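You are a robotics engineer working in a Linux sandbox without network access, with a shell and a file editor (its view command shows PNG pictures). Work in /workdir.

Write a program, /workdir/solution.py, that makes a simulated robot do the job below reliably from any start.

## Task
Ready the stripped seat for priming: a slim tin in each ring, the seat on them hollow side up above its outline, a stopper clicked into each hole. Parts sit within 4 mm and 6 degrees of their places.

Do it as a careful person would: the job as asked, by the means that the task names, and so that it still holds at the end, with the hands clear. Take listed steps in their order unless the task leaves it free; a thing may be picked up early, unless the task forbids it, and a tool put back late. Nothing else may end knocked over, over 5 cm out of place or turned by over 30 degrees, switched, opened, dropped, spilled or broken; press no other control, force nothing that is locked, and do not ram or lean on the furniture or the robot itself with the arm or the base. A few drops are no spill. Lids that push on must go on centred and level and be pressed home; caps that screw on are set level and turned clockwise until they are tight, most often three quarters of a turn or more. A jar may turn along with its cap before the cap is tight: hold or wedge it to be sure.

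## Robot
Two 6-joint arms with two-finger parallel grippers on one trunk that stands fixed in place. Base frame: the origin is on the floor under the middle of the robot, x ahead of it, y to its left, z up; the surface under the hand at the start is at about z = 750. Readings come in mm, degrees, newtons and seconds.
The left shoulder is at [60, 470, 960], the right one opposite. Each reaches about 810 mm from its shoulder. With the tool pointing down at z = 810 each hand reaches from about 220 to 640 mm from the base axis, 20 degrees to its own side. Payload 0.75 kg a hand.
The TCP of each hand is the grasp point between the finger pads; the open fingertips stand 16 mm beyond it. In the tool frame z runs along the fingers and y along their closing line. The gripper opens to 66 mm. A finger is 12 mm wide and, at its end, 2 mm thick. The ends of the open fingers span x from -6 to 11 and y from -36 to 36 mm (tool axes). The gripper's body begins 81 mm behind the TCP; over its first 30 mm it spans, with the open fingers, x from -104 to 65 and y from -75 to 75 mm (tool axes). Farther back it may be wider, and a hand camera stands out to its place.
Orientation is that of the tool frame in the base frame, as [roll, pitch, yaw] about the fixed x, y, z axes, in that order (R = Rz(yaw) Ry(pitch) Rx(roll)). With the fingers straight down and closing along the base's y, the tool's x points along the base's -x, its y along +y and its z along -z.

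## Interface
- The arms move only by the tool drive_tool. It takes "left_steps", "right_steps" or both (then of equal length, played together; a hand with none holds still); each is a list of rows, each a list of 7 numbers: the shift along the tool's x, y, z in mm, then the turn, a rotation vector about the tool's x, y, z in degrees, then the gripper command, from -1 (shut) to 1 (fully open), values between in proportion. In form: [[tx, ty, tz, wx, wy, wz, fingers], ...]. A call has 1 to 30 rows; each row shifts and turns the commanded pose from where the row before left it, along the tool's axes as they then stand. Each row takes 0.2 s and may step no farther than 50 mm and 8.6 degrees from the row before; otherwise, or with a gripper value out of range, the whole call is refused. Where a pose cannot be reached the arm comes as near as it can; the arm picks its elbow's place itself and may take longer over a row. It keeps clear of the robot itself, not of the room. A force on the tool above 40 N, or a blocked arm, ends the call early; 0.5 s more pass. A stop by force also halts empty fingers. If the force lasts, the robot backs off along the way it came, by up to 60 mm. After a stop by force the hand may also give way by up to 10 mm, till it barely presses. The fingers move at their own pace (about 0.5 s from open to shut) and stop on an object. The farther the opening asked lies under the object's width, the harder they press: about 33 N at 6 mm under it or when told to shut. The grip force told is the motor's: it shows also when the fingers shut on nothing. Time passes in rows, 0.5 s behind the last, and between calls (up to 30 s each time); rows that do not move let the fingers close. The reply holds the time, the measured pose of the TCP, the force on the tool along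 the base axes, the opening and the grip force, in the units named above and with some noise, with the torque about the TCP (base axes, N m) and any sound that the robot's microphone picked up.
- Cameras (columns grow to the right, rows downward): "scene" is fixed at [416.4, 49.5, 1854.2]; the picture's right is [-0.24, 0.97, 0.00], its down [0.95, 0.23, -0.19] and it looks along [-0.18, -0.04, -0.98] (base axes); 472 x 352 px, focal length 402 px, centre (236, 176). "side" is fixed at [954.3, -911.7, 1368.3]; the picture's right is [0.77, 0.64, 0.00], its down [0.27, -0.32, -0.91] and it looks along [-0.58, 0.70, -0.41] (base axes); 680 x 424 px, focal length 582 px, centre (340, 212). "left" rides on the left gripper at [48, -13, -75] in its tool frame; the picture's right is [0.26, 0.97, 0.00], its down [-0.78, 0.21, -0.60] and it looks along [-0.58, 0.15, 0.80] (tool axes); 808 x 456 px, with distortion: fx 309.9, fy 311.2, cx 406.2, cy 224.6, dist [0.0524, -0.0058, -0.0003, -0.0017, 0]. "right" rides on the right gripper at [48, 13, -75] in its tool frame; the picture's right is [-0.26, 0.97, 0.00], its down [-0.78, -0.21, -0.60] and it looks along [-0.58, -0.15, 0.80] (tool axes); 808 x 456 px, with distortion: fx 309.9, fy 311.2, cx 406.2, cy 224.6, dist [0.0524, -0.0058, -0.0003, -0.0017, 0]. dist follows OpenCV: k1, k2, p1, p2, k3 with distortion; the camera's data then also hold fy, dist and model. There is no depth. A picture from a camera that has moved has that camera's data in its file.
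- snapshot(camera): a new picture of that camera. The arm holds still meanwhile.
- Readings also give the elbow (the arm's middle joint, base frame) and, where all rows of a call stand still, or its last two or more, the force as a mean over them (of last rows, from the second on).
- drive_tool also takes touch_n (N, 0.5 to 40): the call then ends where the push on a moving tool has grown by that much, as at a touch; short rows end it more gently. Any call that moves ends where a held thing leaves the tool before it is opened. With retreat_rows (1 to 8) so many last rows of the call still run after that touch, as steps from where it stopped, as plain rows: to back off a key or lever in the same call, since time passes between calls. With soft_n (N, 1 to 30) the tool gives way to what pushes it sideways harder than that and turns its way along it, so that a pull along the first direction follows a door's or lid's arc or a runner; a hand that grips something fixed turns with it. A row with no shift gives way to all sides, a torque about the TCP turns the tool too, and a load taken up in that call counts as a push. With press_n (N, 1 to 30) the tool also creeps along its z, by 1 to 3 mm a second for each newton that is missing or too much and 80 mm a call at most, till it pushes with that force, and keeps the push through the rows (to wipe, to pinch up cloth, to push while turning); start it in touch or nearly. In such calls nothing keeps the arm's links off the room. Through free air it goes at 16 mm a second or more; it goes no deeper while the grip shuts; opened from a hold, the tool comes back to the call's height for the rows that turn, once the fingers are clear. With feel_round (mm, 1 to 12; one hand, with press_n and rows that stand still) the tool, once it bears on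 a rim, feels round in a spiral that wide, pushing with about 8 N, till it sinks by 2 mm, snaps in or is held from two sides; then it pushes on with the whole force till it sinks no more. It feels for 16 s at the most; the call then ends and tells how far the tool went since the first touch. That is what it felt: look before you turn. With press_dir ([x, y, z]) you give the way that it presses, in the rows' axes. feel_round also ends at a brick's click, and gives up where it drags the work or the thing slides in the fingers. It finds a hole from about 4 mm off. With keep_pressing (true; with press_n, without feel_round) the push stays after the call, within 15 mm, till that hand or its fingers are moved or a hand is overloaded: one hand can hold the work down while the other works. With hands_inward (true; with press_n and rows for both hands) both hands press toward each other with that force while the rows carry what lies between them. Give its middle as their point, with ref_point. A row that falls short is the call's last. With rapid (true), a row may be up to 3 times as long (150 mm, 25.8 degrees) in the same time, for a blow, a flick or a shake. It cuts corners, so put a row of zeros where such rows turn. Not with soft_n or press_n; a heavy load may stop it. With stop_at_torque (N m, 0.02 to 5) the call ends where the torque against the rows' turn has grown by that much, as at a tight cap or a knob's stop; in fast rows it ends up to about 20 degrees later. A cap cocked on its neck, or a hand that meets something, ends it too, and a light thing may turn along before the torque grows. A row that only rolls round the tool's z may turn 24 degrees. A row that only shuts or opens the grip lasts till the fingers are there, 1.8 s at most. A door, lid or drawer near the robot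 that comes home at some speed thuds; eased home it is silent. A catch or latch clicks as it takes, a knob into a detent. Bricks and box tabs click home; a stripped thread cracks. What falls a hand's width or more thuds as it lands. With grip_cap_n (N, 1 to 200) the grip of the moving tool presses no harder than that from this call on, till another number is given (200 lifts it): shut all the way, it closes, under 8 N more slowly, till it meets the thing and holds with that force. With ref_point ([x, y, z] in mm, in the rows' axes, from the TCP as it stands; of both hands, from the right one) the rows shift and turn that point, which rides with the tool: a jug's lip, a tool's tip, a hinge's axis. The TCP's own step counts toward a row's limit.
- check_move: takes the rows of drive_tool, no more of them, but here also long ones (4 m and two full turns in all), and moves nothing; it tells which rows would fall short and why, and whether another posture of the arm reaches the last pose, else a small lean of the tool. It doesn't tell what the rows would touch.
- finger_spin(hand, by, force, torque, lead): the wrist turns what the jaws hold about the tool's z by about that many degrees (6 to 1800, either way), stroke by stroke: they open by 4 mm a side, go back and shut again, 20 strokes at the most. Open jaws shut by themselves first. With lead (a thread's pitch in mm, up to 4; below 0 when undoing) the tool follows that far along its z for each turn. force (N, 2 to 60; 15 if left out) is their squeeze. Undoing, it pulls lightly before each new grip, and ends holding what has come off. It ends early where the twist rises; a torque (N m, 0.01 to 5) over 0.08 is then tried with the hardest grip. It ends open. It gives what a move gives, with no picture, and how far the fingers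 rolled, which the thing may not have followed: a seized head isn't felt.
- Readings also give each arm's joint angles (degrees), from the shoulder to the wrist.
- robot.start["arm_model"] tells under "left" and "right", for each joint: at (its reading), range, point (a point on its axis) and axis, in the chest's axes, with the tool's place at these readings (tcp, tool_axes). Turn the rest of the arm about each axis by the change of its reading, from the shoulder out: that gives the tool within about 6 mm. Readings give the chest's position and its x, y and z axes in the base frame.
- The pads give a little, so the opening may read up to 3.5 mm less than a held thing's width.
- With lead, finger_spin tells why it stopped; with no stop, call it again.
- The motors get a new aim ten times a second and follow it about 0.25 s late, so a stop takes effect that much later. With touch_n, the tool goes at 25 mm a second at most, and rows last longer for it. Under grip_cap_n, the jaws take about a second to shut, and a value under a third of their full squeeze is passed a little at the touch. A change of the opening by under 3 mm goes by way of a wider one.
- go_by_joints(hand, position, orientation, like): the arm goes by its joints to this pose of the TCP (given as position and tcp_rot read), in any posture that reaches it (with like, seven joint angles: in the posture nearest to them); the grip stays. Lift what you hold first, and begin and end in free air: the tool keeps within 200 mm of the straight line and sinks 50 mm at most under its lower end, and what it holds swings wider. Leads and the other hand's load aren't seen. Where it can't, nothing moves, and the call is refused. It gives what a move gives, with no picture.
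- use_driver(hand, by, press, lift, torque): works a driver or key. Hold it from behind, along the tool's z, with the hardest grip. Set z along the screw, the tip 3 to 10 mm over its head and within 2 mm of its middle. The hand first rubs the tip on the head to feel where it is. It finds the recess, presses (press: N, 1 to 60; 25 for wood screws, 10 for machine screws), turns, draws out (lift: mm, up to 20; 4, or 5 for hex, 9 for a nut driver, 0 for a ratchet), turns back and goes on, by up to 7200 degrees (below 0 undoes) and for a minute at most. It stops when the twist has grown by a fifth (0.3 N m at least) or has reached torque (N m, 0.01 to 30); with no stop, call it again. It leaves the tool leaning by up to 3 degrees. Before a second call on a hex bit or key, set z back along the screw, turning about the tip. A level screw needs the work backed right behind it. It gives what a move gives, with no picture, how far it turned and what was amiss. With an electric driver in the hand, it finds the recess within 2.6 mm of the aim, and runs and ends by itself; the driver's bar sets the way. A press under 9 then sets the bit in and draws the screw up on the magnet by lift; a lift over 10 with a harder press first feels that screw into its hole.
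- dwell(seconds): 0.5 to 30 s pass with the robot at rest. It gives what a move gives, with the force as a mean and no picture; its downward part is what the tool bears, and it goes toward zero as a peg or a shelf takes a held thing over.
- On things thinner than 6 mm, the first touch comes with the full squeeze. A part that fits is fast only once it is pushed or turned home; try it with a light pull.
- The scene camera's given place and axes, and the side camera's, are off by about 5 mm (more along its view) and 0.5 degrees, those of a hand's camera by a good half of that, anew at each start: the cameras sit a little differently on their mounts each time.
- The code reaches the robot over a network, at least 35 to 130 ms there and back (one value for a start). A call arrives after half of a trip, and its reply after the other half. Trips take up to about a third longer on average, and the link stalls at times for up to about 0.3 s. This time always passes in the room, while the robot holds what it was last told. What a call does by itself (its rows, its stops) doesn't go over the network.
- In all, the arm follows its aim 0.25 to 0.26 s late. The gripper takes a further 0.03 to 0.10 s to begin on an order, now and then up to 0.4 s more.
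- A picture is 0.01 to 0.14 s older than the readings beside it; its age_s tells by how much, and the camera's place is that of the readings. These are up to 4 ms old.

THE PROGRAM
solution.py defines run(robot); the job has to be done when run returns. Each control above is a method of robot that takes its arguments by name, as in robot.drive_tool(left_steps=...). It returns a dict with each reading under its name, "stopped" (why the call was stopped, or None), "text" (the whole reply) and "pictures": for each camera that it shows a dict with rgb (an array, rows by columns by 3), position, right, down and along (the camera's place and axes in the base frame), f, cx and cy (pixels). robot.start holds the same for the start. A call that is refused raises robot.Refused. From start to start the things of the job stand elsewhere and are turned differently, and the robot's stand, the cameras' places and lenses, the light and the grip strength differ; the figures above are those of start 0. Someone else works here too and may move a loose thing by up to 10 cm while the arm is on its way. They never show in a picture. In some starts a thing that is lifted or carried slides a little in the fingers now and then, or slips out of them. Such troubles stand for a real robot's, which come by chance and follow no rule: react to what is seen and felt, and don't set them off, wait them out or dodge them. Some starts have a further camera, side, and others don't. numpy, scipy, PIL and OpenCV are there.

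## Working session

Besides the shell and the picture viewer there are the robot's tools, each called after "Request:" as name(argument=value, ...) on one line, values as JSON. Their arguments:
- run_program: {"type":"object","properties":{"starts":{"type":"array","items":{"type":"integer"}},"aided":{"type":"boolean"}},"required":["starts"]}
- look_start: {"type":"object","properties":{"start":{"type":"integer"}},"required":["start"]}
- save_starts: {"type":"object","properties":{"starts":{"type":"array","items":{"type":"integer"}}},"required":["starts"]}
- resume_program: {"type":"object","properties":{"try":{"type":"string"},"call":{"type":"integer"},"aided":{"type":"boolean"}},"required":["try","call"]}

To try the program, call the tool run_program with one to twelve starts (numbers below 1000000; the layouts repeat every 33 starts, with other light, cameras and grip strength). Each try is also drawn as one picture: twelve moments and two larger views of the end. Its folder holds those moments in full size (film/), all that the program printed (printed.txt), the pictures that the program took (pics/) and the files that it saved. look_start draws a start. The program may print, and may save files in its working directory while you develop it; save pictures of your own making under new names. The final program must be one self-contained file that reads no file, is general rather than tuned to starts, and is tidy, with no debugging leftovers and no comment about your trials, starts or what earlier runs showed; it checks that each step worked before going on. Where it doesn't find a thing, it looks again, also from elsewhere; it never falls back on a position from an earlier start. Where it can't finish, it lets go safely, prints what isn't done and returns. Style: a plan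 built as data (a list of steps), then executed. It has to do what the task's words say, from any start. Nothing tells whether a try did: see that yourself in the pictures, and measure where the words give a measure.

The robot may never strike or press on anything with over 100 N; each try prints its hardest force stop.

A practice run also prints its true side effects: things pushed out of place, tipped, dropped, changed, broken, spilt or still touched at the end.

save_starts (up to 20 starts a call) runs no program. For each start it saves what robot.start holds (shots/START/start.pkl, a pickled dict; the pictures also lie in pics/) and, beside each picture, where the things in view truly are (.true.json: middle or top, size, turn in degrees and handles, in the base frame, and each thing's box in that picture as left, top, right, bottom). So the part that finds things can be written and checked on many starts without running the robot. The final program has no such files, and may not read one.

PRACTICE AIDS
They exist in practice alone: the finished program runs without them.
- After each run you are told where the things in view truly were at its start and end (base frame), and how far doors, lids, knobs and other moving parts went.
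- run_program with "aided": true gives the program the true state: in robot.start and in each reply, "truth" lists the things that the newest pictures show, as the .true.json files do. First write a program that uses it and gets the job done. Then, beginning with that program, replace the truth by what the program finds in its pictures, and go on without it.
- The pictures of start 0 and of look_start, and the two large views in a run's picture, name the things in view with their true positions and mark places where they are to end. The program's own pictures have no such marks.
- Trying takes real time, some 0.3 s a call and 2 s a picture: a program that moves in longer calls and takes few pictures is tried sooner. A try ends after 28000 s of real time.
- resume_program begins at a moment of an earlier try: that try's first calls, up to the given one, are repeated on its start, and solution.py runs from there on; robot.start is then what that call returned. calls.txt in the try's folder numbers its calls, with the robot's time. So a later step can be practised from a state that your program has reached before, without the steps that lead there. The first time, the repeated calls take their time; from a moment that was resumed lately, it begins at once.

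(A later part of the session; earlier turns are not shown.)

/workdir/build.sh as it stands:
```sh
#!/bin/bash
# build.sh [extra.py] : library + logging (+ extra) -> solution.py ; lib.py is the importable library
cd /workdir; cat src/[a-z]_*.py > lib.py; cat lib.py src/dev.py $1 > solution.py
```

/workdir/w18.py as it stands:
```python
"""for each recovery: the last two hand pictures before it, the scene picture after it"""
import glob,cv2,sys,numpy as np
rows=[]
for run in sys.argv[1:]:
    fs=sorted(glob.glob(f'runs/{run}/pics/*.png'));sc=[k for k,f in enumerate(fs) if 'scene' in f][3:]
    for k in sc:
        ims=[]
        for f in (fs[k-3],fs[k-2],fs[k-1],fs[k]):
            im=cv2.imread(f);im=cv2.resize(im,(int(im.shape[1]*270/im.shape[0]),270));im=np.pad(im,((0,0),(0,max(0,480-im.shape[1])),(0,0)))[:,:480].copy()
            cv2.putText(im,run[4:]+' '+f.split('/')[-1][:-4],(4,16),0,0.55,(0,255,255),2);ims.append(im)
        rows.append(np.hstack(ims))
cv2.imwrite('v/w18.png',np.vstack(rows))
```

```bash
cd /workdir && python w18.py 029_start336 029_start343 && python -c "
import cv2;im=cv2.imread('v/w18.png');cv2.imwrite('v/w18.png',im[:,:1810])" && ls runs/029_start336/pics | grep scene.png | tr '\n' ' '; grep -l "seat was stopped" runs/02[0-2]_*/printed.txt
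```

```text
000_scene.png 006_scene.png 030_scene.png 248_scene.png 324_scene.png 403_scene.png runs/022_start50/printed.txt
runs/022_start64/printed.txt
```

View /workdir/v/w18.png

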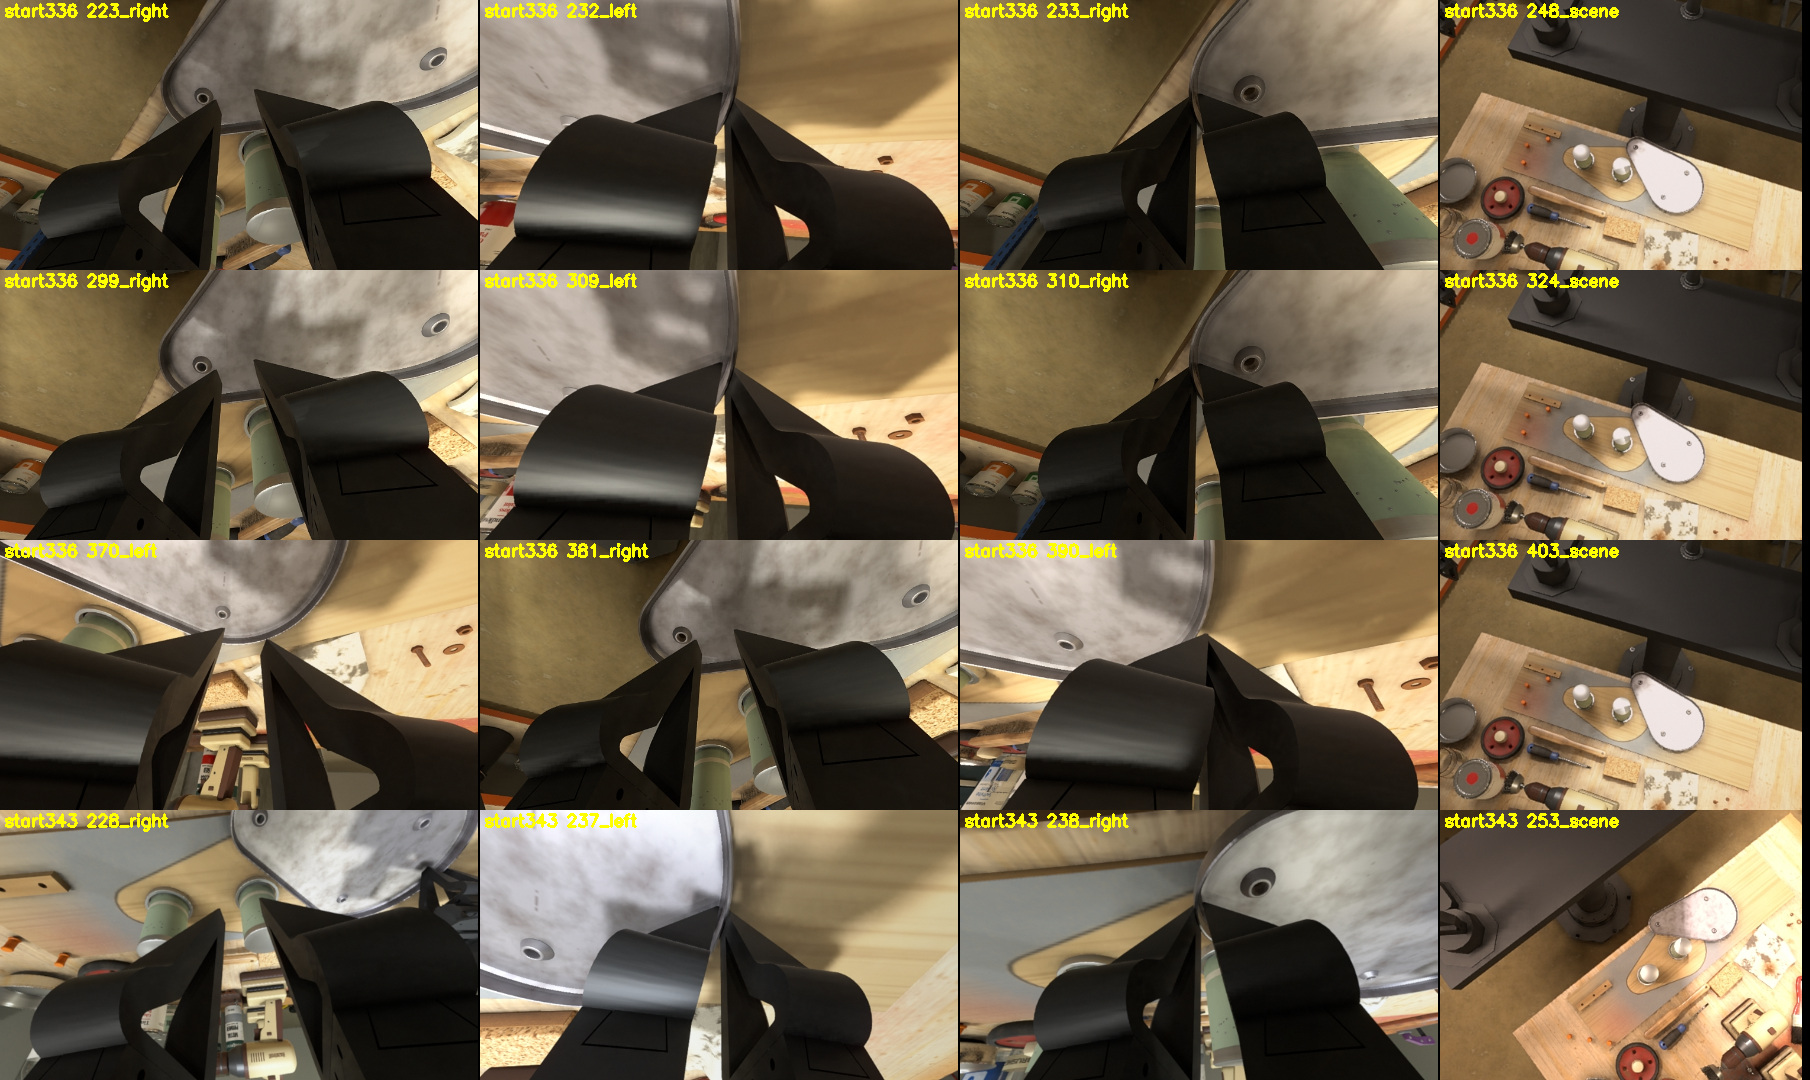

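```bash
cd /workdir && cp solution.py final_028.py && ./build.sh && cmp lib.py final_028.py; cat dump.py
```

```text
"""dump.py RUN n0 n1 : tool places (board frame), forces and truth"""
from lg import *
import sys
run,n0,n1=sys.argv[1],int(sys.argv[2]),int(sys.argv[3]);L=readlog(run);body=Body(FR(run,L))
tr=L[0][2].get('truth');b=np.array([t for t in tr if t['name']=='spraying board'][0]['centre']) if tr else 0
np.set_printoptions(precision=1);last=None
for e in L[1:]:
    r=e[2]
    if e[0]=='refused':print('refused',r);continue
    body.readings.update(r)
    if 'arms' in r and r['n']<=n0:
        for a,st in zip(body.arms,r['arms']):
            for k,v in st.items():setattr(a,k,v)
    if n0<=r['n']<=n1:
        if e[0]=='snap':
            print(r['n'],'snap',e[1],'/'.join(r['tag'].split('/')[-2:]),'; '.join(f"{t.kind[:2]} {t.middle.round().astype(int)} t{t.t['tilt']}"+(f" y{t.t['yaw']+90}" if t.kind=='seat' else '') for t in true_things(r,b)));continue
        print(r['n'],'/'.join(r['tag'].split('/')[-3:]),*[f"{a.name[0].upper()}{'*' if a.name+'_steps' in e[1] else ''} {a.tool[:3,3]} F{a.reading('wrist_force').round().astype(int)} w{a.opening}" for a in body.arms if len(sys.argv)<5 or a.name[0] in sys.argv[4]],r.get('stopped') or '',r.get('heard') or '')
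```

Request:
run_program(starts=[336,343,170,183], aided=true)

```text
start 336: the program ran to its end; ended at 919 s after 509 calls; force stops 0; side effects: none; picture: runs/030_start336/film.png
truly, at the start (base frame, mm): stripped seat middle [472.0, 228.0, 767.0], turned -90.0 degrees; slim tin middle [453.0, -518.0, 796.0], turned -57.0 degrees; slim tin middle [481.0, -129.0, 805.0], turned -111.0 degrees; masking stopper middle [548.0, -101.0, 772.0], turned -142.0 degrees; masking stopper middle [419.0, -117.0, 772.0], turned 65.0 degrees; masking stopper middle [444.0, -336.0, 772.0], turned 93.0 degrees; spraying board middle [472.0, -30.0, 759.0], turned -90.0 degrees; wire brush middle [622.0, -195.0, 770.0], turned -90.0 degrees; sanding block middle [645.0, 0.0, 765.0], turned -86.0 degrees
truly, at the end (base frame, mm): stripped seat middle [472.0, -117.0, 859.0], turned -91.0 degrees; slim tin middle [472.0, -193.0, 805.0], turned -28.0 degrees; slim tin middle [473.0, -58.0, 805.0], turned -113.0 degrees; masking stopper middle [530.0, -55.0, 867.0], turned 129.0 degrees; masking stopper middle [414.0, -53.0, 867.0], turned 109.0 degrees; masking stopper middle [470.0, -238.0, 867.0], turned 108.0 degrees
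truly, parts that move: cordless drill gear slider slides from 0 (shut) to 14 (open) mm: 0 at the start, 0 to 0 on the way, 0 at the end; cordless drill reversing slider slides from 0 (shut) to 6 (open) mm: 0 at the start, 0 to 0 on the way, 0 at the end; cordless drill trigger slides from 0 (shut) to 9 (open) mm: -0 at the start, -0 to -0 on the way, -0 at the end; cordless drill wire brush turns from 0 (shut) to 360 (open) degrees: 0 at the start, 0 to 0 on the way, 0 at the end
Not yet so that a tin stands in each ring: the right arm was stopped on its way.
Not yet so that the seat lies on the tins: the seat was stopped or lost on its way.
Done: the seat is ready for priming.

start 343: the program ran to its end; ended at 1038 s after 548 calls; force stops 0; side effects: none; picture: runs/030_start343/film.png
truly, at the start (base frame, mm): stripped seat middle [479.0, 257.0, 767.0], turned 109.0 degrees; slim tin middle [539.0, -31.0, 805.0], turned -44.0 degrees; slim tin middle [525.0, -268.0, 805.0], turned -50.0 degrees; masking stopper middle [458.0, 38.0, 772.0], turned 54.0 degrees; masking stopper middle [518.0, -416.0, 763.0], turned 67.0 degrees; masking stopper middle [457.0, -1.0, 772.0], turned 136.0 degrees; spraying board middle [522.0, 70.0, 759.0], turned -90.0 degrees; wire brush middle [672.0, -95.0, 770.0], turned -90.0 degrees; sanding block middle [695.0, 100.0, 765.0], turned -86.0 degrees; hub cap middle [725.0, -300.0, 782.0], turned -70.0 degrees; tricycle wheel middle [725.0, -300.0, 765.0], turned -70.0 degrees
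truly, at the end (base frame, mm): stripped seat middle [523.0, -15.0, 859.0], turned -91.0 degrees; slim tin middle [523.0, 42.0, 805.0], turned -11.0 degrees; slim tin middle [523.0, -93.0, 805.0], turned -35.0 degrees; masking stopper middle [582.0, 47.0, 867.0], turned 74.0 degrees; masking stopper middle [466.0, 48.0, 867.0], turned 49.0 degrees; masking stopper middle [522.0, -137.0, 867.0], turned 166.0 degrees
truly, parts that move: cordless drill gear slider slides from 0 (shut) to 14 (open) mm: 0 at the start, 0 to 0 on the way, 0 at the end; cordless drill trigger slides from 0 (shut) to 9 (open) mm: -0 at the start, -0 to -0 on the way, -0 at the end; cordless drill wire brush turns from 0 (shut) to 360 (open) degrees: 0 at the start, 0 to 0 on the way, 0 at the end; cordless drill reversing slider slides from 0 (shut) to 6 (open) mm: 0 at the start, 0 to 0 on the way, 0 at the end
Not yet so that the seat lies on the tins: the seat was stopped or lost on its way.
Not yet so that the seat lies on the tins: the seat does not come up level.
Done: the seat is ready for priming.

start 170: the program ran to its end; ended at 769 s after 424 calls; force stops 0; side effects: none; picture: runs/030_start170/film.png
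truly, at the start (base frame, mm): stripped seat middle [399.0, 249.0, 767.0], turned 78.0 degrees; slim tin middle [455.0, -445.0, 796.0], turned 170.0 degrees; slim tin middle [363.0, -470.0, 796.0], turned -79.0 degrees; masking stopper middle [370.0, -92.0, 772.0], turned -177.0 degrees; masking stopper middle [414.0, -311.0, 772.0], turned -17.0 degrees; masking stopper middle [390.0, -226.0, 772.0], turned -71.0 degrees; spraying board middle [422.0, 20.0, 759.0], turned -90.0 degrees; hub cap middle [625.0, -350.0, 782.0], turned -70.0 degrees; sanding block middle [595.0, 50.0, 765.0], turned -86.0 degrees; tricycle wheel middle [625.0, -350.0, 765.0], turned -70.0 degrees; wire brush middle [572.0, -145.0, 770.0], turned -90.0 degrees; steel parts dish middle [625.0, -518.0, 771.0], turned -90.0 degrees; cordless drill gear slider middle [730.0, -8.0, 988.0], slid to 0.0 (shut 0.0, open 14.0); lid middle [760.0, -335.0, 869.0], turned -85.0 degrees; cordless drill middle [730.0, -18.0, 896.0], turned -90.0 degrees; cordless drill reversing slider middle [733.0, 1.0, 908.0], slid to 0.0 (shut 0.0, open 6.0)
truly, at the end (base frame, mm): stripped seat middle [422.0, -66.0, 859.0], turned -90.0 degrees; slim tin middle [422.0, -7.0, 805.0], turned -145.0 degrees; slim tin middle [422.0, -143.0, 805.0], turned -28.0 degrees; masking stopper middle [480.0, -3.0, 867.0], turned -163.0 degrees; masking stopper middle [364.0, -3.0, 867.0], turned -62.0 degrees; masking stopper middle [421.0, -187.0, 867.0], turned -74.0 degrees; steel parts dish middle [625.0, -518.0, 771.0], turned -90.0 degrees
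truly, parts that move: cordless drill gear slider slides from 0 (shut) to 14 (open) mm: 0 at the start, 0 to 0 on the way, 0 at the end; cordless drill reversing slider slides from 0 (shut) to 6 (open) mm: 0 at the start, 0 to 0 on the way, 0 at the end; cordless drill wire brush turns from 0 (shut) to 360 (open) degrees: 0 at the start, 0 to 0 on the way, 0 at the end; cordless drill trigger slides from 0 (shut) to 9 (open) mm: -0 at the start, -0 to -0 on the way, -0 at the end
Not yet so that a tin stands in each ring: the right hand was stopped.
Not yet so that a tin stands in each ring: the right hand was stopped.
Done: the seat is ready for priming.

start 183: the program ran to its end; ended at 1072 s after 552 calls; force stops 0; side effects: none; picture: runs/030_start183/film.png
truly, at the start (base frame, mm): stripped seat middle [422.0, 327.0, 767.0], turned -90.0 degrees; slim tin middle [465.0, -175.0, 805.0], turned 165.0 degrees; slim tin middle [472.0, -348.0, 805.0], turned -119.0 degrees; masking stopper middle [321.0, -358.0, 763.0], turned 67.0 degrees; masking stopper middle [373.0, -416.0, 763.0], turned -47.0 degrees; masking stopper middle [452.0, -47.0, 772.0], turned -72.0 degrees; hub cap middle [625.0, -300.0, 782.0], turned -70.0 degrees; wire brush middle [572.0, -95.0, 770.0], turned -90.0 degrees; tricycle wheel middle [625.0, -300.0, 765.0], turned -70.0 degrees; spraying board middle [422.0, 70.0, 759.0], turned -90.0 degrees; cordless drill wire brush middle [730.0, -113.0, 952.0], turned to 0.0 degrees (shut 0.0, open 360.0); flat screwdriver middle [625.0, -100.0, 765.0], turned 92.0 degrees; steel parts dish middle [625.0, -468.0, 771.0], turned -90.0 degrees; lid middle [760.0, -285.0, 869.0], turned -85.0 degrees; gloss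 paint tin middle [760.0, -285.0, 808.0], turned -85.0 degrees; glass jar middle [750.0, -410.0, 800.0], turned -90.0 degrees
truly, at the end (base frame, mm): stripped seat middle [421.0, -16.0, 859.0], turned -90.0 degrees; slim tin middle [423.0, 42.0, 805.0], turned -177.0 degrees; slim tin middle [423.0, -93.0, 805.0], turned -89.0 degrees; masking stopper middle [422.0, -137.0, 867.0], turned 32.0 degrees; masking stopper middle [363.0, 46.0, 867.0], turned -46.0 degrees; masking stopper middle [479.0, 47.0, 867.0], turned -73.0 degrees
truly, parts that move: cordless drill wire brush turns from 0 (shut) to 360 (open) degrees: 0 at the start, 0 to 0 on the way, 0 at the end; cordless drill gear slider slides from 0 (shut) to 14 (open) mm: 0 at the start, 0 to 0 on the way, 0 at the end; cordless drill reversing slider slides from 0 (shut) to 6 (open) mm: 0 at the start, 0 to 0 on the way, 0 at the end; cordless drill trigger slides from 0 (shut) to 9 (open) mm: -0 at the start, -0 to -0 on the way, -0 at the end
Not yet so that a tin stands in each ring: the right arm was stopped on its way.
Not yet so that a tin stands in each ring: the right hand was stopped.
Not yet so that the seat lies on the tins: the seat was stopped or lost on its way.
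Not yet so that the seat lies on the tins: the seat was stopped or lost on its way.
Done: the seat is ready for priming.
```

```bash
cd /workdir && cp final_028.py solution.py && md5sum solution.py; for s in 336 343 170 183; do echo "== $s"; grep "STOP" runs/030_start$s/notes.txt | grep -v "STOP None HEARD snap" | cut -c1-170; done; n=$(grep "lift_the_seat.*STOP" runs/030_start336/notes.txt | head -1 | sed 's/^\[\([0-9]*\)\].*/\1/'); python dump.py 030_start336 $((n-6)) $((n+1)) | cut -c1-210
```

```text
90e47b081fa20629a41107919727135b  solution.py
== 336
[139] stand_a_tin/move/put/travel/go STOP stopped in row 1 (right hand): the held thing left the tool; the commanded pose is now the measured one HEARD None
[243] lift_the_seat/carry STOP stopped in row 21 (left hand): the held thing left the tool; the commanded pose is now the measured one HEARD None
[247] let_go/lower_seat/carry STOP stopped in row 19 (right hand): the held thing left the tool; the commanded pose is now the measured one HEARD None
== 343
[213] lift_the_seat/carry STOP stopped in row 1 (right hand): the held thing left the tool; the commanded pose is now the measured one HEARD None
[282] let_go/stop_holding/relax STOP stopped in row 1 (left hand): the held thing left the tool; the commanded pose is now the measured one HEARD None
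[285] let_go/lower_seat/carry STOP stopped in row 2 (right hand): the force on the tool changed by as much as was asked; the commanded pose now lies on the row's line, as
== 170
[138] stand_a_tin/move/take/slide STOP stopped in row 5 (right hand): the held thing left the tool; the commanded pose is now the measured one HEARD None
[173] stand_a_tin/move/take/slide STOP stopped in row 5 (right hand): the held thing left the tool; the commanded pose is now the measured one HEARD None
== 183
[83] stand_a_tin/move/put/travel/go STOP stopped in row 1 (right hand): the held thing left the tool; the commanded pose is now the measured one HEARD None
[118] stand_a_tin/move/take/slide STOP stopped in row 4 (right hand): the held thing left the tool; the commanded pose is now the measured one HEARD None
[257] lift_the_seat/carry STOP stopped in row 9 (right hand): the held thing left the tool; the commanded pose is now the measured one HEARD None
[333] lift_the_seat/carry STOP stopped in row 13 (left hand): the held thing left the tool; the commanded pose is now the measured one HEARD None
237 pinch/near/slide L [ 22.1 226.6  27.5] F[ 2 -2 -3] w22.0 R* [-110.1  -44.9   26.9] F[-5 -7  3] w22.3  
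238 pinch/near/slide L [ 22.3 226.6  27.8] F[ 3 -1 -4] w22.0 R* [-110.1  -45.7   19.3] F[1 2 2] w22.3  
239 grip_seat/shut_on_rim/open_to L* [ 22.7 226.8  27.9] F[1 0 0] w3.5 R* [-110.7  -46.    18.7] F[-2 -3  2] w3.1  
240 lift_the_seat/carry L* [ 21.9 227.7  43.7] F[ 2 -2 -8] w3.4 R* [-110.3  -46.4   40.7] F[-2 -1 -5] w3.2  
241 snap left lift_the_seat se [-47  91  27] t1 y-23.0; ti [   0 -163   46] t0; ti [  2 -27  46] t0; st [  76 -382   13] t0; st [  15 -365   13] t0; st [ -28 -306   13] t0
242 snap right lift_the_seat se [-47  91  27] t1 y-23.0; ti [   0 -163   46] t0; ti [  2 -27  46] t0; st [  76 -382   13] t0; st [  15 -365   13] t0; st [ -28 -306   13] t0
243 lift_the_seat/carry L* [  8.2 130.3 129.2] F[ 8 -8 -1] w0.0 R* [ -11.6 -171.9  137.3] F[-9 -5 -2] w3.6 stopped in row 21 (left hand): the held thing left the tool; the commanded pose is now the measured one
244 let_go/stop_holding/relax L* [  9.  131.8 137.2] F[ 2 -2 -4] w0.0 R [ -11.4 -170.5  137.3] F[-8 -5 -2] w3.6  
```

Request:
run_program(starts=[666,675,679,680,682,683,684,686,688,690,691,692])

```text
start 666: the program ran to its end; ended at 783 s after 403 calls; force stops 0; side effects: none; picture: runs/031_start666/film.png
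truly, at the start (base frame, mm): stripped seat middle [472.0, 227.0, 767.0], turned -90.0 degrees; slim tin middle [453.0, -518.0, 796.0], turned -57.0 degrees; slim tin middle [481.0, -129.0, 805.0], turned -111.0 degrees; masking stopper middle [548.0, -101.0, 772.0], turned -142.0 degrees; masking stopper middle [419.0, -117.0, 772.0], turned 65.0 degrees; masking stopper middle [444.0, -336.0, 772.0], turned 93.0 degrees; spraying board middle [472.0, -30.0, 759.0], turned -90.0 degrees; wire brush middle [622.0, -195.0, 770.0], turned -90.0 degrees; sanding block middle [645.0, 0.0, 765.0], turned -86.0 degrees
truly, at the end (base frame, mm): stripped seat middle [472.0, -117.0, 859.0], turned -92.0 degrees; slim tin middle [473.0, -193.0, 805.0], turned -27.0 degrees; slim tin middle [472.0, -58.0, 805.0], turned 31.0 degrees; masking stopper middle [532.0, -56.0, 867.0], turned 130.0 degrees; masking stopper middle [416.0, -52.0, 867.0], turned 173.0 degrees; masking stopper middle [468.0, -238.0, 867.0], turned 94.0 degrees
truly, parts that move: cordless drill gear slider slides from 0 (shut) to 14 (open) mm: 0 at the start, 0 to 0 on the way, 0 at the end; cordless drill reversing slider slides from 0 (shut) to 6 (open) mm: 0 at the start, 0 to 0 on the way, 0 at the end; cordless drill trigger slides from 0 (shut) to 9 (open) mm: -0 at the start, -0 to -0 on the way, -0 at the end; cordless drill wire brush turns from 0 (shut) to 360 (open) degrees: 0 at the start, 0 to 0 on the way, 0 at the end
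Not yet so that a tin stands in each ring: the right arm was stopped on its way.
Done: the seat is ready for priming.

start 675: the program ran to its end; ended at 645 s after 359 calls; force stops 0; side effects: none; picture: runs/031_start675/film.png
truly, at the start (base frame, mm): stripped seat middle [372.0, 377.0, 767.0], turned -90.0 degrees; slim tin middle [441.0, -191.0, 805.0], turned 89.0 degrees; slim tin middle [453.0, -107.0, 805.0], turned 124.0 degrees; masking stopper middle [367.0, -327.0, 757.0], turned 176.0 degrees; masking stopper middle [265.0, -114.0, 772.0], turned -96.0 degrees; masking stopper middle [352.0, -114.0, 772.0], turned 31.0 degrees; cotton rag middle [576.0, 317.0, 756.0], its own corners [[620.0, 357.0, 753.0], [671.0, 257.0, 753.0], [518.0, 219.0, 753.0], [485.0, 383.0, 753.0]], 94% lying open; rusty bolt middle [545.0, 450.0, 764.0], turned -90.0 degrees; rusty nut middle [525.0, 485.0, 752.0], turned -90.0 degrees; wire brush middle [522.0, -45.0, 770.0], turned -90.0 degrees; rusty washer middle [560.0, 488.0, 751.0], turned -90.0 degrees; sanding block middle [545.0, 150.0, 765.0], turned -86.0 degrees; spraying board middle [372.0, 120.0, 759.0], turned -90.0 degrees; cordless drill wire brush middle [680.0, -63.0, 952.0], turned to 0.0 degrees (shut 0.0, open 360.0); cordless drill gear slider middle [680.0, 92.0, 988.0], slid to 0.0 (shut 0.0, open 14.0); flat screwdriver middle [575.0, -50.0, 765.0], turned 92.0 degrees
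truly, at the end (base frame, mm): stripped seat middle [374.0, 35.0, 859.0], turned -92.0 degrees; slim tin middle [372.0, -43.0, 805.0], turned 104.0 degrees; slim tin middle [372.0, 94.0, 805.0], turned 124.0 degrees; masking stopper middle [317.0, 99.0, 867.0], turned 2.0 degrees; masking stopper middle [370.0, -87.0, 867.0], turned -82.0 degrees; masking stopper middle [433.0, 95.0, 867.0], turned 107.0 degrees; rusty nut middle [525.0, 485.0, 752.0], turned -90.0 degrees; rusty bolt middle [545.0, 450.0, 764.0], turned -90.0 degrees; rusty washer middle [560.0, 488.0, 751.0], turned -90.0 degrees; lid middle [715.0, -460.0, 985.0], turned -110.0 degrees; steel parts dish middle [575.0, -418.0, 771.0], turned -90.0 degrees
truly, parts that move: cordless drill wire brush turns from 0 (shut) to 360 (open) degrees: 0 at the start, 0 to 0 on the way, 0 at the end; cordless drill gear slider slides from 0 (shut) to 14 (open) mm: 0 at the start, 0 to 0 on the way, 0 at the end; cordless drill reversing slider slides from 0 (shut) to 6 (open) mm: 0 at the start, 0 to 0 on the way, 0 at the end; cordless drill trigger slides from 0 (shut) to 9 (open) mm: -0 at the start, -0 to -0 on the way, -0 at the end
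Done: the seat is ready for priming.

start 679: the program ran to its end; ended at 774 s after 392 calls; force stops 0; side effects: none; picture: runs/031_start679/film.png
truly, at the start (base frame, mm): stripped seat middle [398.0, 232.0, 767.0], turned 82.0 degrees; slim tin middle [412.0, -204.0, 805.0], turned 157.0 degrees; slim tin middle [360.0, -72.0, 805.0], turned 148.0 degrees; masking stopper middle [389.0, -447.0, 763.0], turned -177.0 degrees; masking stopper middle [462.0, -20.0, 772.0], turned 1.0 degrees; masking stopper middle [354.0, -418.0, 763.0], turned 82.0 degrees; wire brush middle [572.0, -145.0, 770.0], turned -90.0 degrees; spraying board middle [422.0, 20.0, 759.0], turned -90.0 degrees; flat screwdriver middle [625.0, -150.0, 765.0], turned 92.0 degrees; cordless drill wire brush middle [730.0, -163.0, 952.0], turned to 0.0 degrees (shut 0.0, open 360.0); hub cap middle [625.0, -350.0, 782.0], turned -70.0 degrees; sanding block middle [595.0, 50.0, 765.0], turned -86.0 degrees; tricycle wheel middle [625.0, -350.0, 765.0], turned -70.0 degrees; cordless drill trigger middle [730.0, -23.0, 904.0], slid to -0.0 (shut 0.0, open 9.0); cordless drill gear slider middle [730.0, -8.0, 988.0], slid to 0.0 (shut 0.0, open 14.0); cordless drill middle [730.0, -18.0, 896.0], turned -90.0 degrees
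truly, at the end (base frame, mm): stripped seat middle [421.0, -65.0, 859.0], turned -91.0 degrees; slim tin middle [423.0, -143.0, 805.0], turned 157.0 degrees; slim tin middle [421.0, -7.0, 805.0], turned 147.0 degrees; masking stopper middle [365.0, -1.0, 867.0], turned -104.0 degrees; masking stopper middle [481.0, -4.0, 867.0], turned 88.0 degrees; masking stopper middle [419.0, -187.0, 867.0], turned 48.0 degrees; steel parts dish middle [625.0, -518.0, 771.0], turned -90.0 degrees
truly, parts that move: cordless drill wire brush turns from 0 (shut) to 360 (open) degrees: 0 at the start, 0 to 0 on the way, 0 at the end; cordless drill trigger slides from 0 (shut) to 9 (open) mm: -0 at the start, -0 to -0 on the way, -0 at the end; cordless drill gear slider slides from 0 (shut) to 14 (open) mm: 0 at the start, 0 to 0 on the way, 0 at the end; cordless drill reversing slider slides from 0 (shut) to 6 (open) mm: 0 at the start, 0 to 0 on the way, 0 at the end
Not yet so that the seat lies on the tins: the seat does not come up level.
Done: the seat is ready for priming.

start 680: the program ran to its end; ended at 580 s after 331 calls; force stops 0; side effects: none; picture: runs/031_start680/film.png
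truly, at the start (base frame, mm): stripped seat middle [477.0, 256.0, 767.0], turned 101.0 degrees; slim tin middle [443.0, -120.0, 805.0], turned -35.0 degrees; slim tin middle [515.0, -308.0, 805.0], turned 167.0 degrees; masking stopper middle [442.0, -386.0, 772.0], turned -23.0 degrees; masking stopper middle [524.0, -66.0, 772.0], turned -167.0 degrees; masking stopper middle [466.0, -487.0, 763.0], turned 28.0 degrees; spraying board middle [522.0, -30.0, 759.0], turned -90.0 degrees; sanding block middle [695.0, 0.0, 765.0], turned -86.0 degrees
truly, at the end (base frame, mm): stripped seat middle [522.0, -117.0, 859.0], turned -91.0 degrees; slim tin middle [524.0, -58.0, 805.0], turned -36.0 degrees; slim tin middle [523.0, -193.0, 805.0], turned -178.0 degrees; masking stopper middle [520.0, -238.0, 867.0], turned 10.0 degrees; masking stopper middle [581.0, -56.0, 867.0], turned -138.0 degrees; masking stopper middle [466.0, -53.0, 867.0], turned 61.0 degrees
truly, parts that move: cordless drill gear slider slides from 0 (shut) to 14 (open) mm: 0 at the start, 0 to 0 on the way, 0 at the end; cordless drill reversing slider slides from 0 (shut) to 6 (open) mm: 0 at the start, 0 to 0 on the way, 0 at the end; cordless drill trigger slides from 0 (shut) to 9 (open) mm: -0 at the start, -0 to -0 on the way, -0 at the end; cordless drill wire brush turns from 0 (shut) to 360 (open) degrees: 0 at the start, 0 to 0 on the way, 0 at the end
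Done: the seat is ready for priming.

start 682: the program ran to its end; ended at 970 s after 525 calls; force stops 0; side effects: none; picture: runs/031_start682/film.png
truly, at the start (base frame, mm): stripped seat middle [494.0, 376.0, 767.0], turned 95.0 degrees; slim tin middle [535.0, -334.0, 805.0], turned -22.0 degrees; slim tin middle [454.0, -163.0, 805.0], turned -64.0 degrees; masking stopper middle [421.0, -21.0, 772.0], turned 159.0 degrees; masking stopper middle [521.0, -103.0, 766.0], turned -12.0 degrees; masking stopper middle [498.0, -4.0, 766.0], turned -32.0 degrees; spraying board middle [522.0, 70.0, 759.0], turned -90.0 degrees; wire brush middle [672.0, -95.0, 770.0], turned -90.0 degrees; sanding block middle [695.0, 100.0, 765.0], turned -86.0 degrees; cotton rag middle [726.0, 267.0, 756.0], its own corners [[770.0, 307.0, 753.0], [821.0, 207.0, 753.0], [668.0, 169.0, 753.0], [635.0, 333.0, 753.0]], 94% lying open
truly, at the end (base frame, mm): stripped seat middle [523.0, -16.0, 859.0], turned -90.0 degrees; slim tin middle [522.0, -94.0, 805.0], turned 9.0 degrees; slim tin middle [523.0, 43.0, 805.0], turned -93.0 degrees; masking stopper middle [582.0, 46.0, 867.0], turned 128.0 degrees; masking stopper middle [466.0, 47.0, 867.0], turned -165.0 degrees; masking stopper middle [522.0, -137.0, 867.0], turned 45.0 degrees
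truly, parts that move: cordless drill gear slider slides from 0 (shut) to 14 (open) mm: 0 at the start, 0 to 0 on the way, 0 at the end; cordless drill reversing slider slides from 0 (shut) to 6 (open) mm: 0 at the start, 0 to 0 on the way, 0 at the end; cordless drill trigger slides from 0 (shut) to 9 (open) mm: -0 at the start, -0 to -0 on the way, -0 at the end; cordless drill wire brush turns from 0 (shut) to 360 (open) degrees: 0 at the start, 0 to 0 on the way, 0 at the end
Not yet so that no stopper is in the way: the stopper cannot be set down as it is held.
Done: the seat is ready for priming.

start 683: the program ran to its end; ended at 591 s after 338 calls; force stops 0; side effects: none; picture: runs/031_start683/film.png
truly, at the start (base frame, mm): stripped seat middle [447.0, 394.0, 767.0], turned -87.0 degrees; slim tin middle [497.0, -179.0, 805.0], turned 31.0 degrees; slim tin middle [520.0, -420.0, 796.0], turned 115.0 degrees; masking stopper middle [363.0, -374.0, 763.0], turned 112.0 degrees; masking stopper middle [581.0, -166.0, 772.0], turned 93.0 degrees; masking stopper middle [370.0, -261.0, 772.0], turned -65.0 degrees; spraying board middle [472.0, 70.0, 759.0], turned -90.0 degrees; sanding block middle [645.0, 100.0, 765.0], turned -86.0 degrees; wire brush middle [622.0, -95.0, 770.0], turned -90.0 degrees; cotton rag middle [676.0, 267.0, 756.0], its own corners [[720.0, 307.0, 753.0], [771.0, 207.0, 753.0], [618.0, 169.0, 753.0], [585.0, 333.0, 753.0]], 94% lying open; cordless drill gear slider middle [780.0, 42.0, 988.0], slid to 0.0 (shut 0.0, open 14.0)
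truly, at the end (base frame, mm): stripped seat middle [472.0, -15.0, 859.0], turned -91.0 degrees; slim tin middle [472.0, 43.0, 805.0], turned 46.0 degrees; slim tin middle [473.0, -92.0, 805.0], turned 145.0 degrees; masking stopper middle [471.0, -136.0, 867.0], turned 127.0 degrees; masking stopper middle [531.0, 47.0, 867.0], turned -117.0 degrees; masking stopper middle [415.0, 48.0, 867.0], turned -93.0 degrees
truly, parts that move: cordless drill gear slider slides from 0 (shut) to 14 (open) mm: 0 at the start, 0 to 0 on the way, 0 at the end; cordless drill reversing slider slides from 0 (shut) to 6 (open) mm: 0 at the start, 0 to 0 on the way, 0 at the end; cordless drill trigger slides from 0 (shut) to 9 (open) mm: -0 at the start, -0 to -0 on the way, -0 at the end; cordless drill wire brush turns from 0 (shut) to 360 (open) degrees: 0 at the start, 0 to 0 on the way, 0 at the end
Done: the seat is ready for priming.

start 684: the program ran to its end; ended at 560 s after 340 calls; force stops 0; side effects: none; picture: runs/031_start684/film.png
truly, at the start (base frame, mm): stripped seat middle [572.0, 327.0, 767.0], turned -90.0 degrees; slim tin middle [630.0, -162.0, 805.0], turned 92.0 degrees; slim tin middle [576.0, -443.0, 796.0], turned -8.0 degrees; masking stopper middle [574.0, -347.0, 772.0], turned 165.0 degrees; masking stopper middle [481.0, -215.0, 772.0], turned -32.0 degrees; masking stopper middle [652.0, -247.0, 772.0], turned -82.0 degrees; spraying board middle [572.0, 70.0, 759.0], turned -90.0 degrees
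truly, at the end (base frame, mm): stripped seat middle [573.0, -16.0, 859.0], turned -90.0 degrees; slim tin middle [572.0, 43.0, 805.0], turned 136.0 degrees; slim tin middle [573.0, -92.0, 805.0], turned 22.0 degrees; masking stopper middle [631.0, 46.0, 867.0], turned -105.0 degrees; masking stopper middle [572.0, -137.0, 867.0], turned -3.0 degrees; masking stopper middle [515.0, 47.0, 867.0], turned -87.0 degrees
truly, parts that move: cordless drill gear slider slides from 0 (shut) to 14 (open) mm: 0 at the start, 0 to 0 on the way, 0 at the end; cordless drill reversing slider slides from 0 (shut) to 6 (open) mm: 0 at the start, 0 to 0 on the way, 0 at the end; cordless drill trigger slides from 0 (shut) to 9 (open) mm: -0 at the start, -0 to -0 on the way, -0 at the end; cordless drill wire brush turns from 0 (shut) to 360 (open) degrees: 0 at the start, 0 to 0 on the way, 0 at the end
Done: the seat is ready for priming.

start 686: the program ran to its end; ended at 665 s after 405 calls; force stops 0; side effects: none; picture: runs/031_start686/film.png
truly, at the start (base frame, mm): stripped seat middle [522.0, 327.0, 767.0], turned -90.0 degrees; slim tin middle [511.0, -242.0, 805.0], turned -52.0 degrees; slim tin middle [532.0, -345.0, 805.0], turned -132.0 degrees; masking stopper middle [425.0, -8.0, 772.0], turned 47.0 degrees; masking stopper middle [433.0, -237.0, 772.0], turned 96.0 degrees; masking stopper middle [509.0, -99.0, 772.0], turned 140.0 degrees; spraying board middle [522.0, 70.0, 759.0], turned -90.0 degrees; hub cap middle [725.0, -300.0, 782.0], turned -70.0 degrees; wire brush middle [672.0, -95.0, 770.0], turned -90.0 degrees; tricycle wheel middle [725.0, -300.0, 765.0], turned -70.0 degrees; flat screwdriver middle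 [725.0, -100.0, 765.0], turned 92.0 degrees; steel parts dish middle [725.0, -468.0, 771.0], turned -90.0 degrees; sanding block middle [695.0, 100.0, 765.0], turned -86.0 degrees; cordless drill wire brush middle [830.0, -113.0, 952.0], turned to 0.0 degrees (shut 0.0, open 360.0); lid middle [860.0, -285.0, 869.0], turned -85.0 degrees
truly, at the end (base frame, mm): stripped seat middle [523.0, -14.0, 859.0], turned -90.0 degrees; slim tin middle [522.0, -94.0, 805.0], turned -37.0 degrees; slim tin middle [522.0, 43.0, 805.0], turned -133.0 degrees; masking stopper middle [581.0, 48.0, 867.0], turned 33.0 degrees; masking stopper middle [465.0, 48.0, 867.0], turned 140.0 degrees; masking stopper middle [522.0, -136.0, 867.0], turned -115.0 degrees
truly, parts that move: cordless drill wire brush turns from 0 (shut) to 360 (open) degrees: 0 at the start, 0 to 0 on the way, 0 at the end; cordless drill gear slider slides from 0 (shut) to 14 (open) mm: 0 at the start, 0 to 0 on the way, 0 at the end; cordless drill reversing slider slides from 0 (shut) to 6 (open) mm: 0 at the start, 0 to 0 on the way, 0 at the end; cordless drill trigger slides from 0 (shut) to 9 (open) mm: -0 at the start, -0 to -0 on the way, -0 at the end
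Done: the seat is ready for priming.

start 688: the program ran to its end; ended at 605 s after 351 calls; force stops 0; side effects: none; picture: runs/031_start688/film.png
truly, at the start (base frame, mm): stripped seat middle [472.0, 378.0, 767.0], turned -90.0 degrees; slim tin middle [427.0, -374.0, 796.0], turned -132.0 degrees; slim tin middle [464.0, -180.0, 805.0], turned 48.0 degrees; masking stopper middle [376.0, 24.0, 772.0], turned -99.0 degrees; masking stopper middle [402.0, -126.0, 772.0], turned -178.0 degrees; masking stopper middle [464.0, -299.0, 772.0], turned -32.0 degrees; spraying board middle [472.0, 120.0, 759.0], turned -90.0 degrees; sanding block middle [645.0, 150.0, 765.0], turned -86.0 degrees; wire brush middle [622.0, -45.0, 770.0], turned -90.0 degrees; cotton rag middle [676.0, 317.0, 756.0], its own corners [[720.0, 357.0, 753.0], [771.0, 257.0, 753.0], [618.0, 219.0, 753.0], [585.0, 383.0, 753.0]], 94% lying open; rusty bolt middle [645.0, 450.0, 764.0], turned -90.0 degrees; hub cap middle [675.0, -250.0, 782.0], turned -70.0 degrees; flat screwdriver middle [675.0, -50.0, 765.0], turned 92.0 degrees; tricycle wheel middle [675.0, -250.0, 765.0], turned -70.0 degrees; cordless drill gear slider middle [780.0, 92.0, 988.0], slid to 0.0 (shut 0.0, open 14.0); cordless drill reversing slider middle [783.0, 101.0, 908.0], slid to 0.0 (shut 0.0, open 6.0)
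truly, at the end (base frame, mm): stripped seat middle [471.0, 36.0, 859.0], turned -91.0 degrees; slim tin middle [472.0, -44.0, 805.0], turned -102.0 degrees; slim tin middle [474.0, 93.0, 805.0], turned 107.0 degrees; masking stopper middle [469.0, -86.0, 867.0], turned -134.0 degrees; masking stopper middle [530.0, 97.0, 867.0], turned -135.0 degrees; masking stopper middle [414.0, 99.0, 867.0], turned 43.0 degrees
truly, parts that move: cordless drill gear slider slides from 0 (shut) to 14 (open) mm: 0 at the start, 0 to 0 on the way, 0 at the end; cordless drill reversing slider slides from 0 (shut) to 6 (open) mm: 0 at the start, 0 to 0 on the way, 0 at the end; cordless drill wire brush turns from 0 (shut) to 360 (open) degrees: 0 at the start, 0 to 0 on the way, 0 at the end; cordless drill trigger slides from 0 (shut) to 9 (open) mm: -0 at the start, -0 to -0 on the way, -0 at the end
Done: the seat is ready for priming.

start 690: the program ran to its end; ended at 662 s after 372 calls; force stops 0; side effects: none; picture: runs/031_start690/film.png
truly, at the start (base frame, mm): stripped seat middle [341.0, 393.0, 767.0], turned -101.0 degrees; slim tin middle [405.0, -432.0, 796.0], turned -33.0 degrees; slim tin middle [271.0, -31.0, 805.0], turned 4.0 degrees; masking stopper middle [253.0, -323.0, 763.0], turned 93.0 degrees; masking stopper middle [445.0, -9.0, 772.0], turned -89.0 degrees; masking stopper middle [291.0, -116.0, 772.0], turned -32.0 degrees; spraying board middle [372.0, 70.0, 759.0], turned -90.0 degrees; wire brush middle [522.0, -95.0, 770.0], turned -90.0 degrees; rusty bolt middle [545.0, 400.0, 764.0], turned -90.0 degrees; rusty nut middle [525.0, 435.0, 752.0], turned -90.0 degrees; rusty washer middle [560.0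, 438.0, 751.0], turned -90.0 degrees; sanding block middle [545.0, 100.0, 765.0], turned -86.0 degrees; flat screwdriver middle [575.0, -100.0, 765.0], turned 92.0 degrees; cotton rag middle [576.0, 267.0, 756.0], its own corners [[620.0, 307.0, 753.0], [671.0, 207.0, 753.0], [518.0, 169.0, 753.0], [485.0, 333.0, 753.0]], 94% lying open; cordless drill trigger middle [680.0, 27.0, 904.0], slid to -0.0 (shut 0.0, open 9.0); cordless drill gear slider middle [680.0, 42.0, 988.0], slid to 0.0 (shut 0.0, open 14.0)
truly, at the end (base frame, mm): stripped seat middle [373.0, -16.0, 859.0], turned -90.0 degrees; slim tin middle [373.0, -93.0, 805.0], turned -3.0 degrees; slim tin middle [373.0, 43.0, 805.0], turned 20.0 degrees; masking stopper middle [374.0, -138.0, 867.0], turned 93.0 degrees; masking stopper middle [431.0, 47.0, 867.0], turned -87.0 degrees; masking stopper middle [315.0, 46.0, 867.0], turned -91.0 degrees; rusty nut middle [525.0, 435.0, 752.0], turned -90.0 degrees; steel parts dish middle [575.0, -468.0, 771.0], turned -90.0 degrees; lid middle [715.0, -510.0, 985.0], turned -110.0 degrees; rusty washer middle [560.0, 438.0, 751.0], turned -90.0 degrees; rusty bolt middle [545.0, 400.0, 764.0], turned -90.0 degrees
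truly, parts that move: cordless drill trigger slides from 0 (shut) to 9 (open) mm: -0 at the start, -0 to -0 on the way, -0 at the end; cordless drill gear slider slides from 0 (shut) to 14 (open) mm: 0 at the start, 0 to 0 on the way, 0 at the end; cordless drill wire brush turns from 0 (shut) to 360 (open) degrees: 0 at the start, 0 to 0 on the way, 0 at the end; cordless drill reversing slider slides from 0 (shut) to 6 (open) mm: 0 at the start, 0 to 0 on the way, 0 at the end
Done: the seat is ready for priming.

start 691: the program ran to its end; ended at 588 s after 333 calls; force stops 0; side effects: none; picture: runs/031_start691/film.png
truly, at the start (base frame, mm): stripped seat middle [455.0, 385.0, 767.0], turned -95.0 degrees; slim tin middle [537.0, 38.0, 805.0], turned 167.0 degrees; slim tin middle [530.0, -108.0, 805.0], turned -131.0 degrees; masking stopper middle [463.0, -267.0, 772.0], turned -4.0 degrees; masking stopper middle [520.0, -219.0, 772.0], turned 7.0 degrees; masking stopper middle [376.0, -21.0, 772.0], turned -86.0 degrees; spraying board middle [472.0, 120.0, 759.0], turned -90.0 degrees; sanding block middle [645.0, 150.0, 765.0], turned -86.0 degrees; wire brush middle [622.0, -45.0, 770.0], turned -90.0 degrees; cotton rag middle [676.0, 317.0, 756.0], its own corners [[720.0, 357.0, 753.0], [771.0, 257.0, 753.0], [618.0, 219.0, 753.0], [585.0, 383.0, 753.0]], 94% lying open; cordless drill gear slider middle [780.0, 92.0, 988.0], slid to 0.0 (shut 0.0, open 14.0); cordless drill middle [780.0, 82.0, 896.0], turned -90.0 degrees; cordless drill reversing slider middle [783.0, 101.0, 908.0], slid to 0.0 (shut 0.0, open 6.0); cordless drill trigger middle [780.0, 77.0, 904.0], slid to -0.0 (shut 0.0, open 9.0); flat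 screwdriver middle [675.0, -50.0, 765.0], turned 92.0 degrees; hub cap middle [675.0, -250.0, 782.0], turned -70.0 degrees
truly, at the end (base frame, mm): stripped seat middle [471.0, 35.0, 859.0], turned -90.0 degrees; slim tin middle [474.0, 93.0, 805.0], turned 167.0 degrees; slim tin middle [473.0, -44.0, 805.0], turned -131.0 degrees; masking stopper middle [414.0, 98.0, 867.0], turned 56.0 degrees; masking stopper middle [471.0, -87.0, 867.0], turned 8.0 degrees; masking stopper middle [530.0, 97.0, 867.0], turned -131.0 degrees
truly, parts that move: cordless drill gear slider slides from 0 (shut) to 14 (open) mm: 0 at the start, 0 to 0 on the way, 0 at the end; cordless drill reversing slider slides from 0 (shut) to 6 (open) mm: 0 at the start, 0 to 0 on the way, 0 at the end; cordless drill trigger slides from 0 (shut) to 9 (open) mm: -0 at the start, -0 to -0 on the way, -0 at the end; cordless drill wire brush turns from 0 (shut) to 360 (open) degrees: 0 at the start, 0 to 0 on the way, 0 at the end
Done: the seat is ready for priming.

start 692: the program ran to its end; ended at 648 s after 366 calls; force stops 0; side effects: none; picture: runs/031_start692/film.png
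truly, at the start (base frame, mm): stripped seat middle [455.0, 379.0, 767.0], turned -90.0 degrees; slim tin middle [463.0, 166.0, 805.0], turned 101.0 degrees; slim tin middle [452.0, -325.0, 801.0], turned -156.0 degrees; masking stopper middle [393.0, -58.0, 772.0], turned 23.0 degrees; masking stopper middle [448.0, -229.0, 772.0], turned 149.0 degrees; masking stopper middle [484.0, -82.0, 772.0], turned -75.0 degrees; spraying board middle [472.0, 120.0, 759.0], turned -90.0 degrees; wire brush middle [622.0, -45.0, 770.0], turned -90.0 degrees; hub cap middle [675.0, -250.0, 782.0], turned -70.0 degrees; tricycle wheel middle [675.0, -250.0, 765.0], turned -70.0 degrees; flat screwdriver middle [675.0, -50.0, 765.0], turned 92.0 degrees; sanding block middle [645.0, 150.0, 765.0], turned -86.0 degrees; cordless drill wire brush middle [780.0, -63.0, 952.0], turned to 0.0 degrees (shut 0.0, open 360.0); steel parts dish middle [675.0, -418.0, 771.0], turned -90.0 degrees
truly, at the end (base frame, mm): stripped seat middle [473.0, 34.0, 859.0], turned -91.0 degrees; slim tin middle [474.0, 92.0, 805.0], turned 101.0 degrees; slim tin middle [473.0, -42.0, 805.0], turned 160.0 degrees; masking stopper middle [471.0, -88.0, 867.0], turned 24.0 degrees; masking stopper middle [415.0, 97.0, 867.0], turned -135.0 degrees; masking stopper middle [531.0, 96.0, 867.0], turned -75.0 degrees
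truly, parts that move: cordless drill wire brush turns from 0 (shut) to 360 (open) degrees: 0 at the start, 0 to 0 on the way, 0 at the end; cordless drill gear slider slides from 0 (shut) to 14 (open) mm: 0 at the start, 0 to 0 on the way, 0 at the end; cordless drill reversing slider slides from 0 (shut) to 6 (open) mm: 0 at the start, 0 to 0 on the way, 0 at the end; cordless drill trigger slides from 0 (shut) to 9 (open) mm: -0 at the start, -0 to -0 on the way, -0 at the end
Done: the seat is ready for priming.
```

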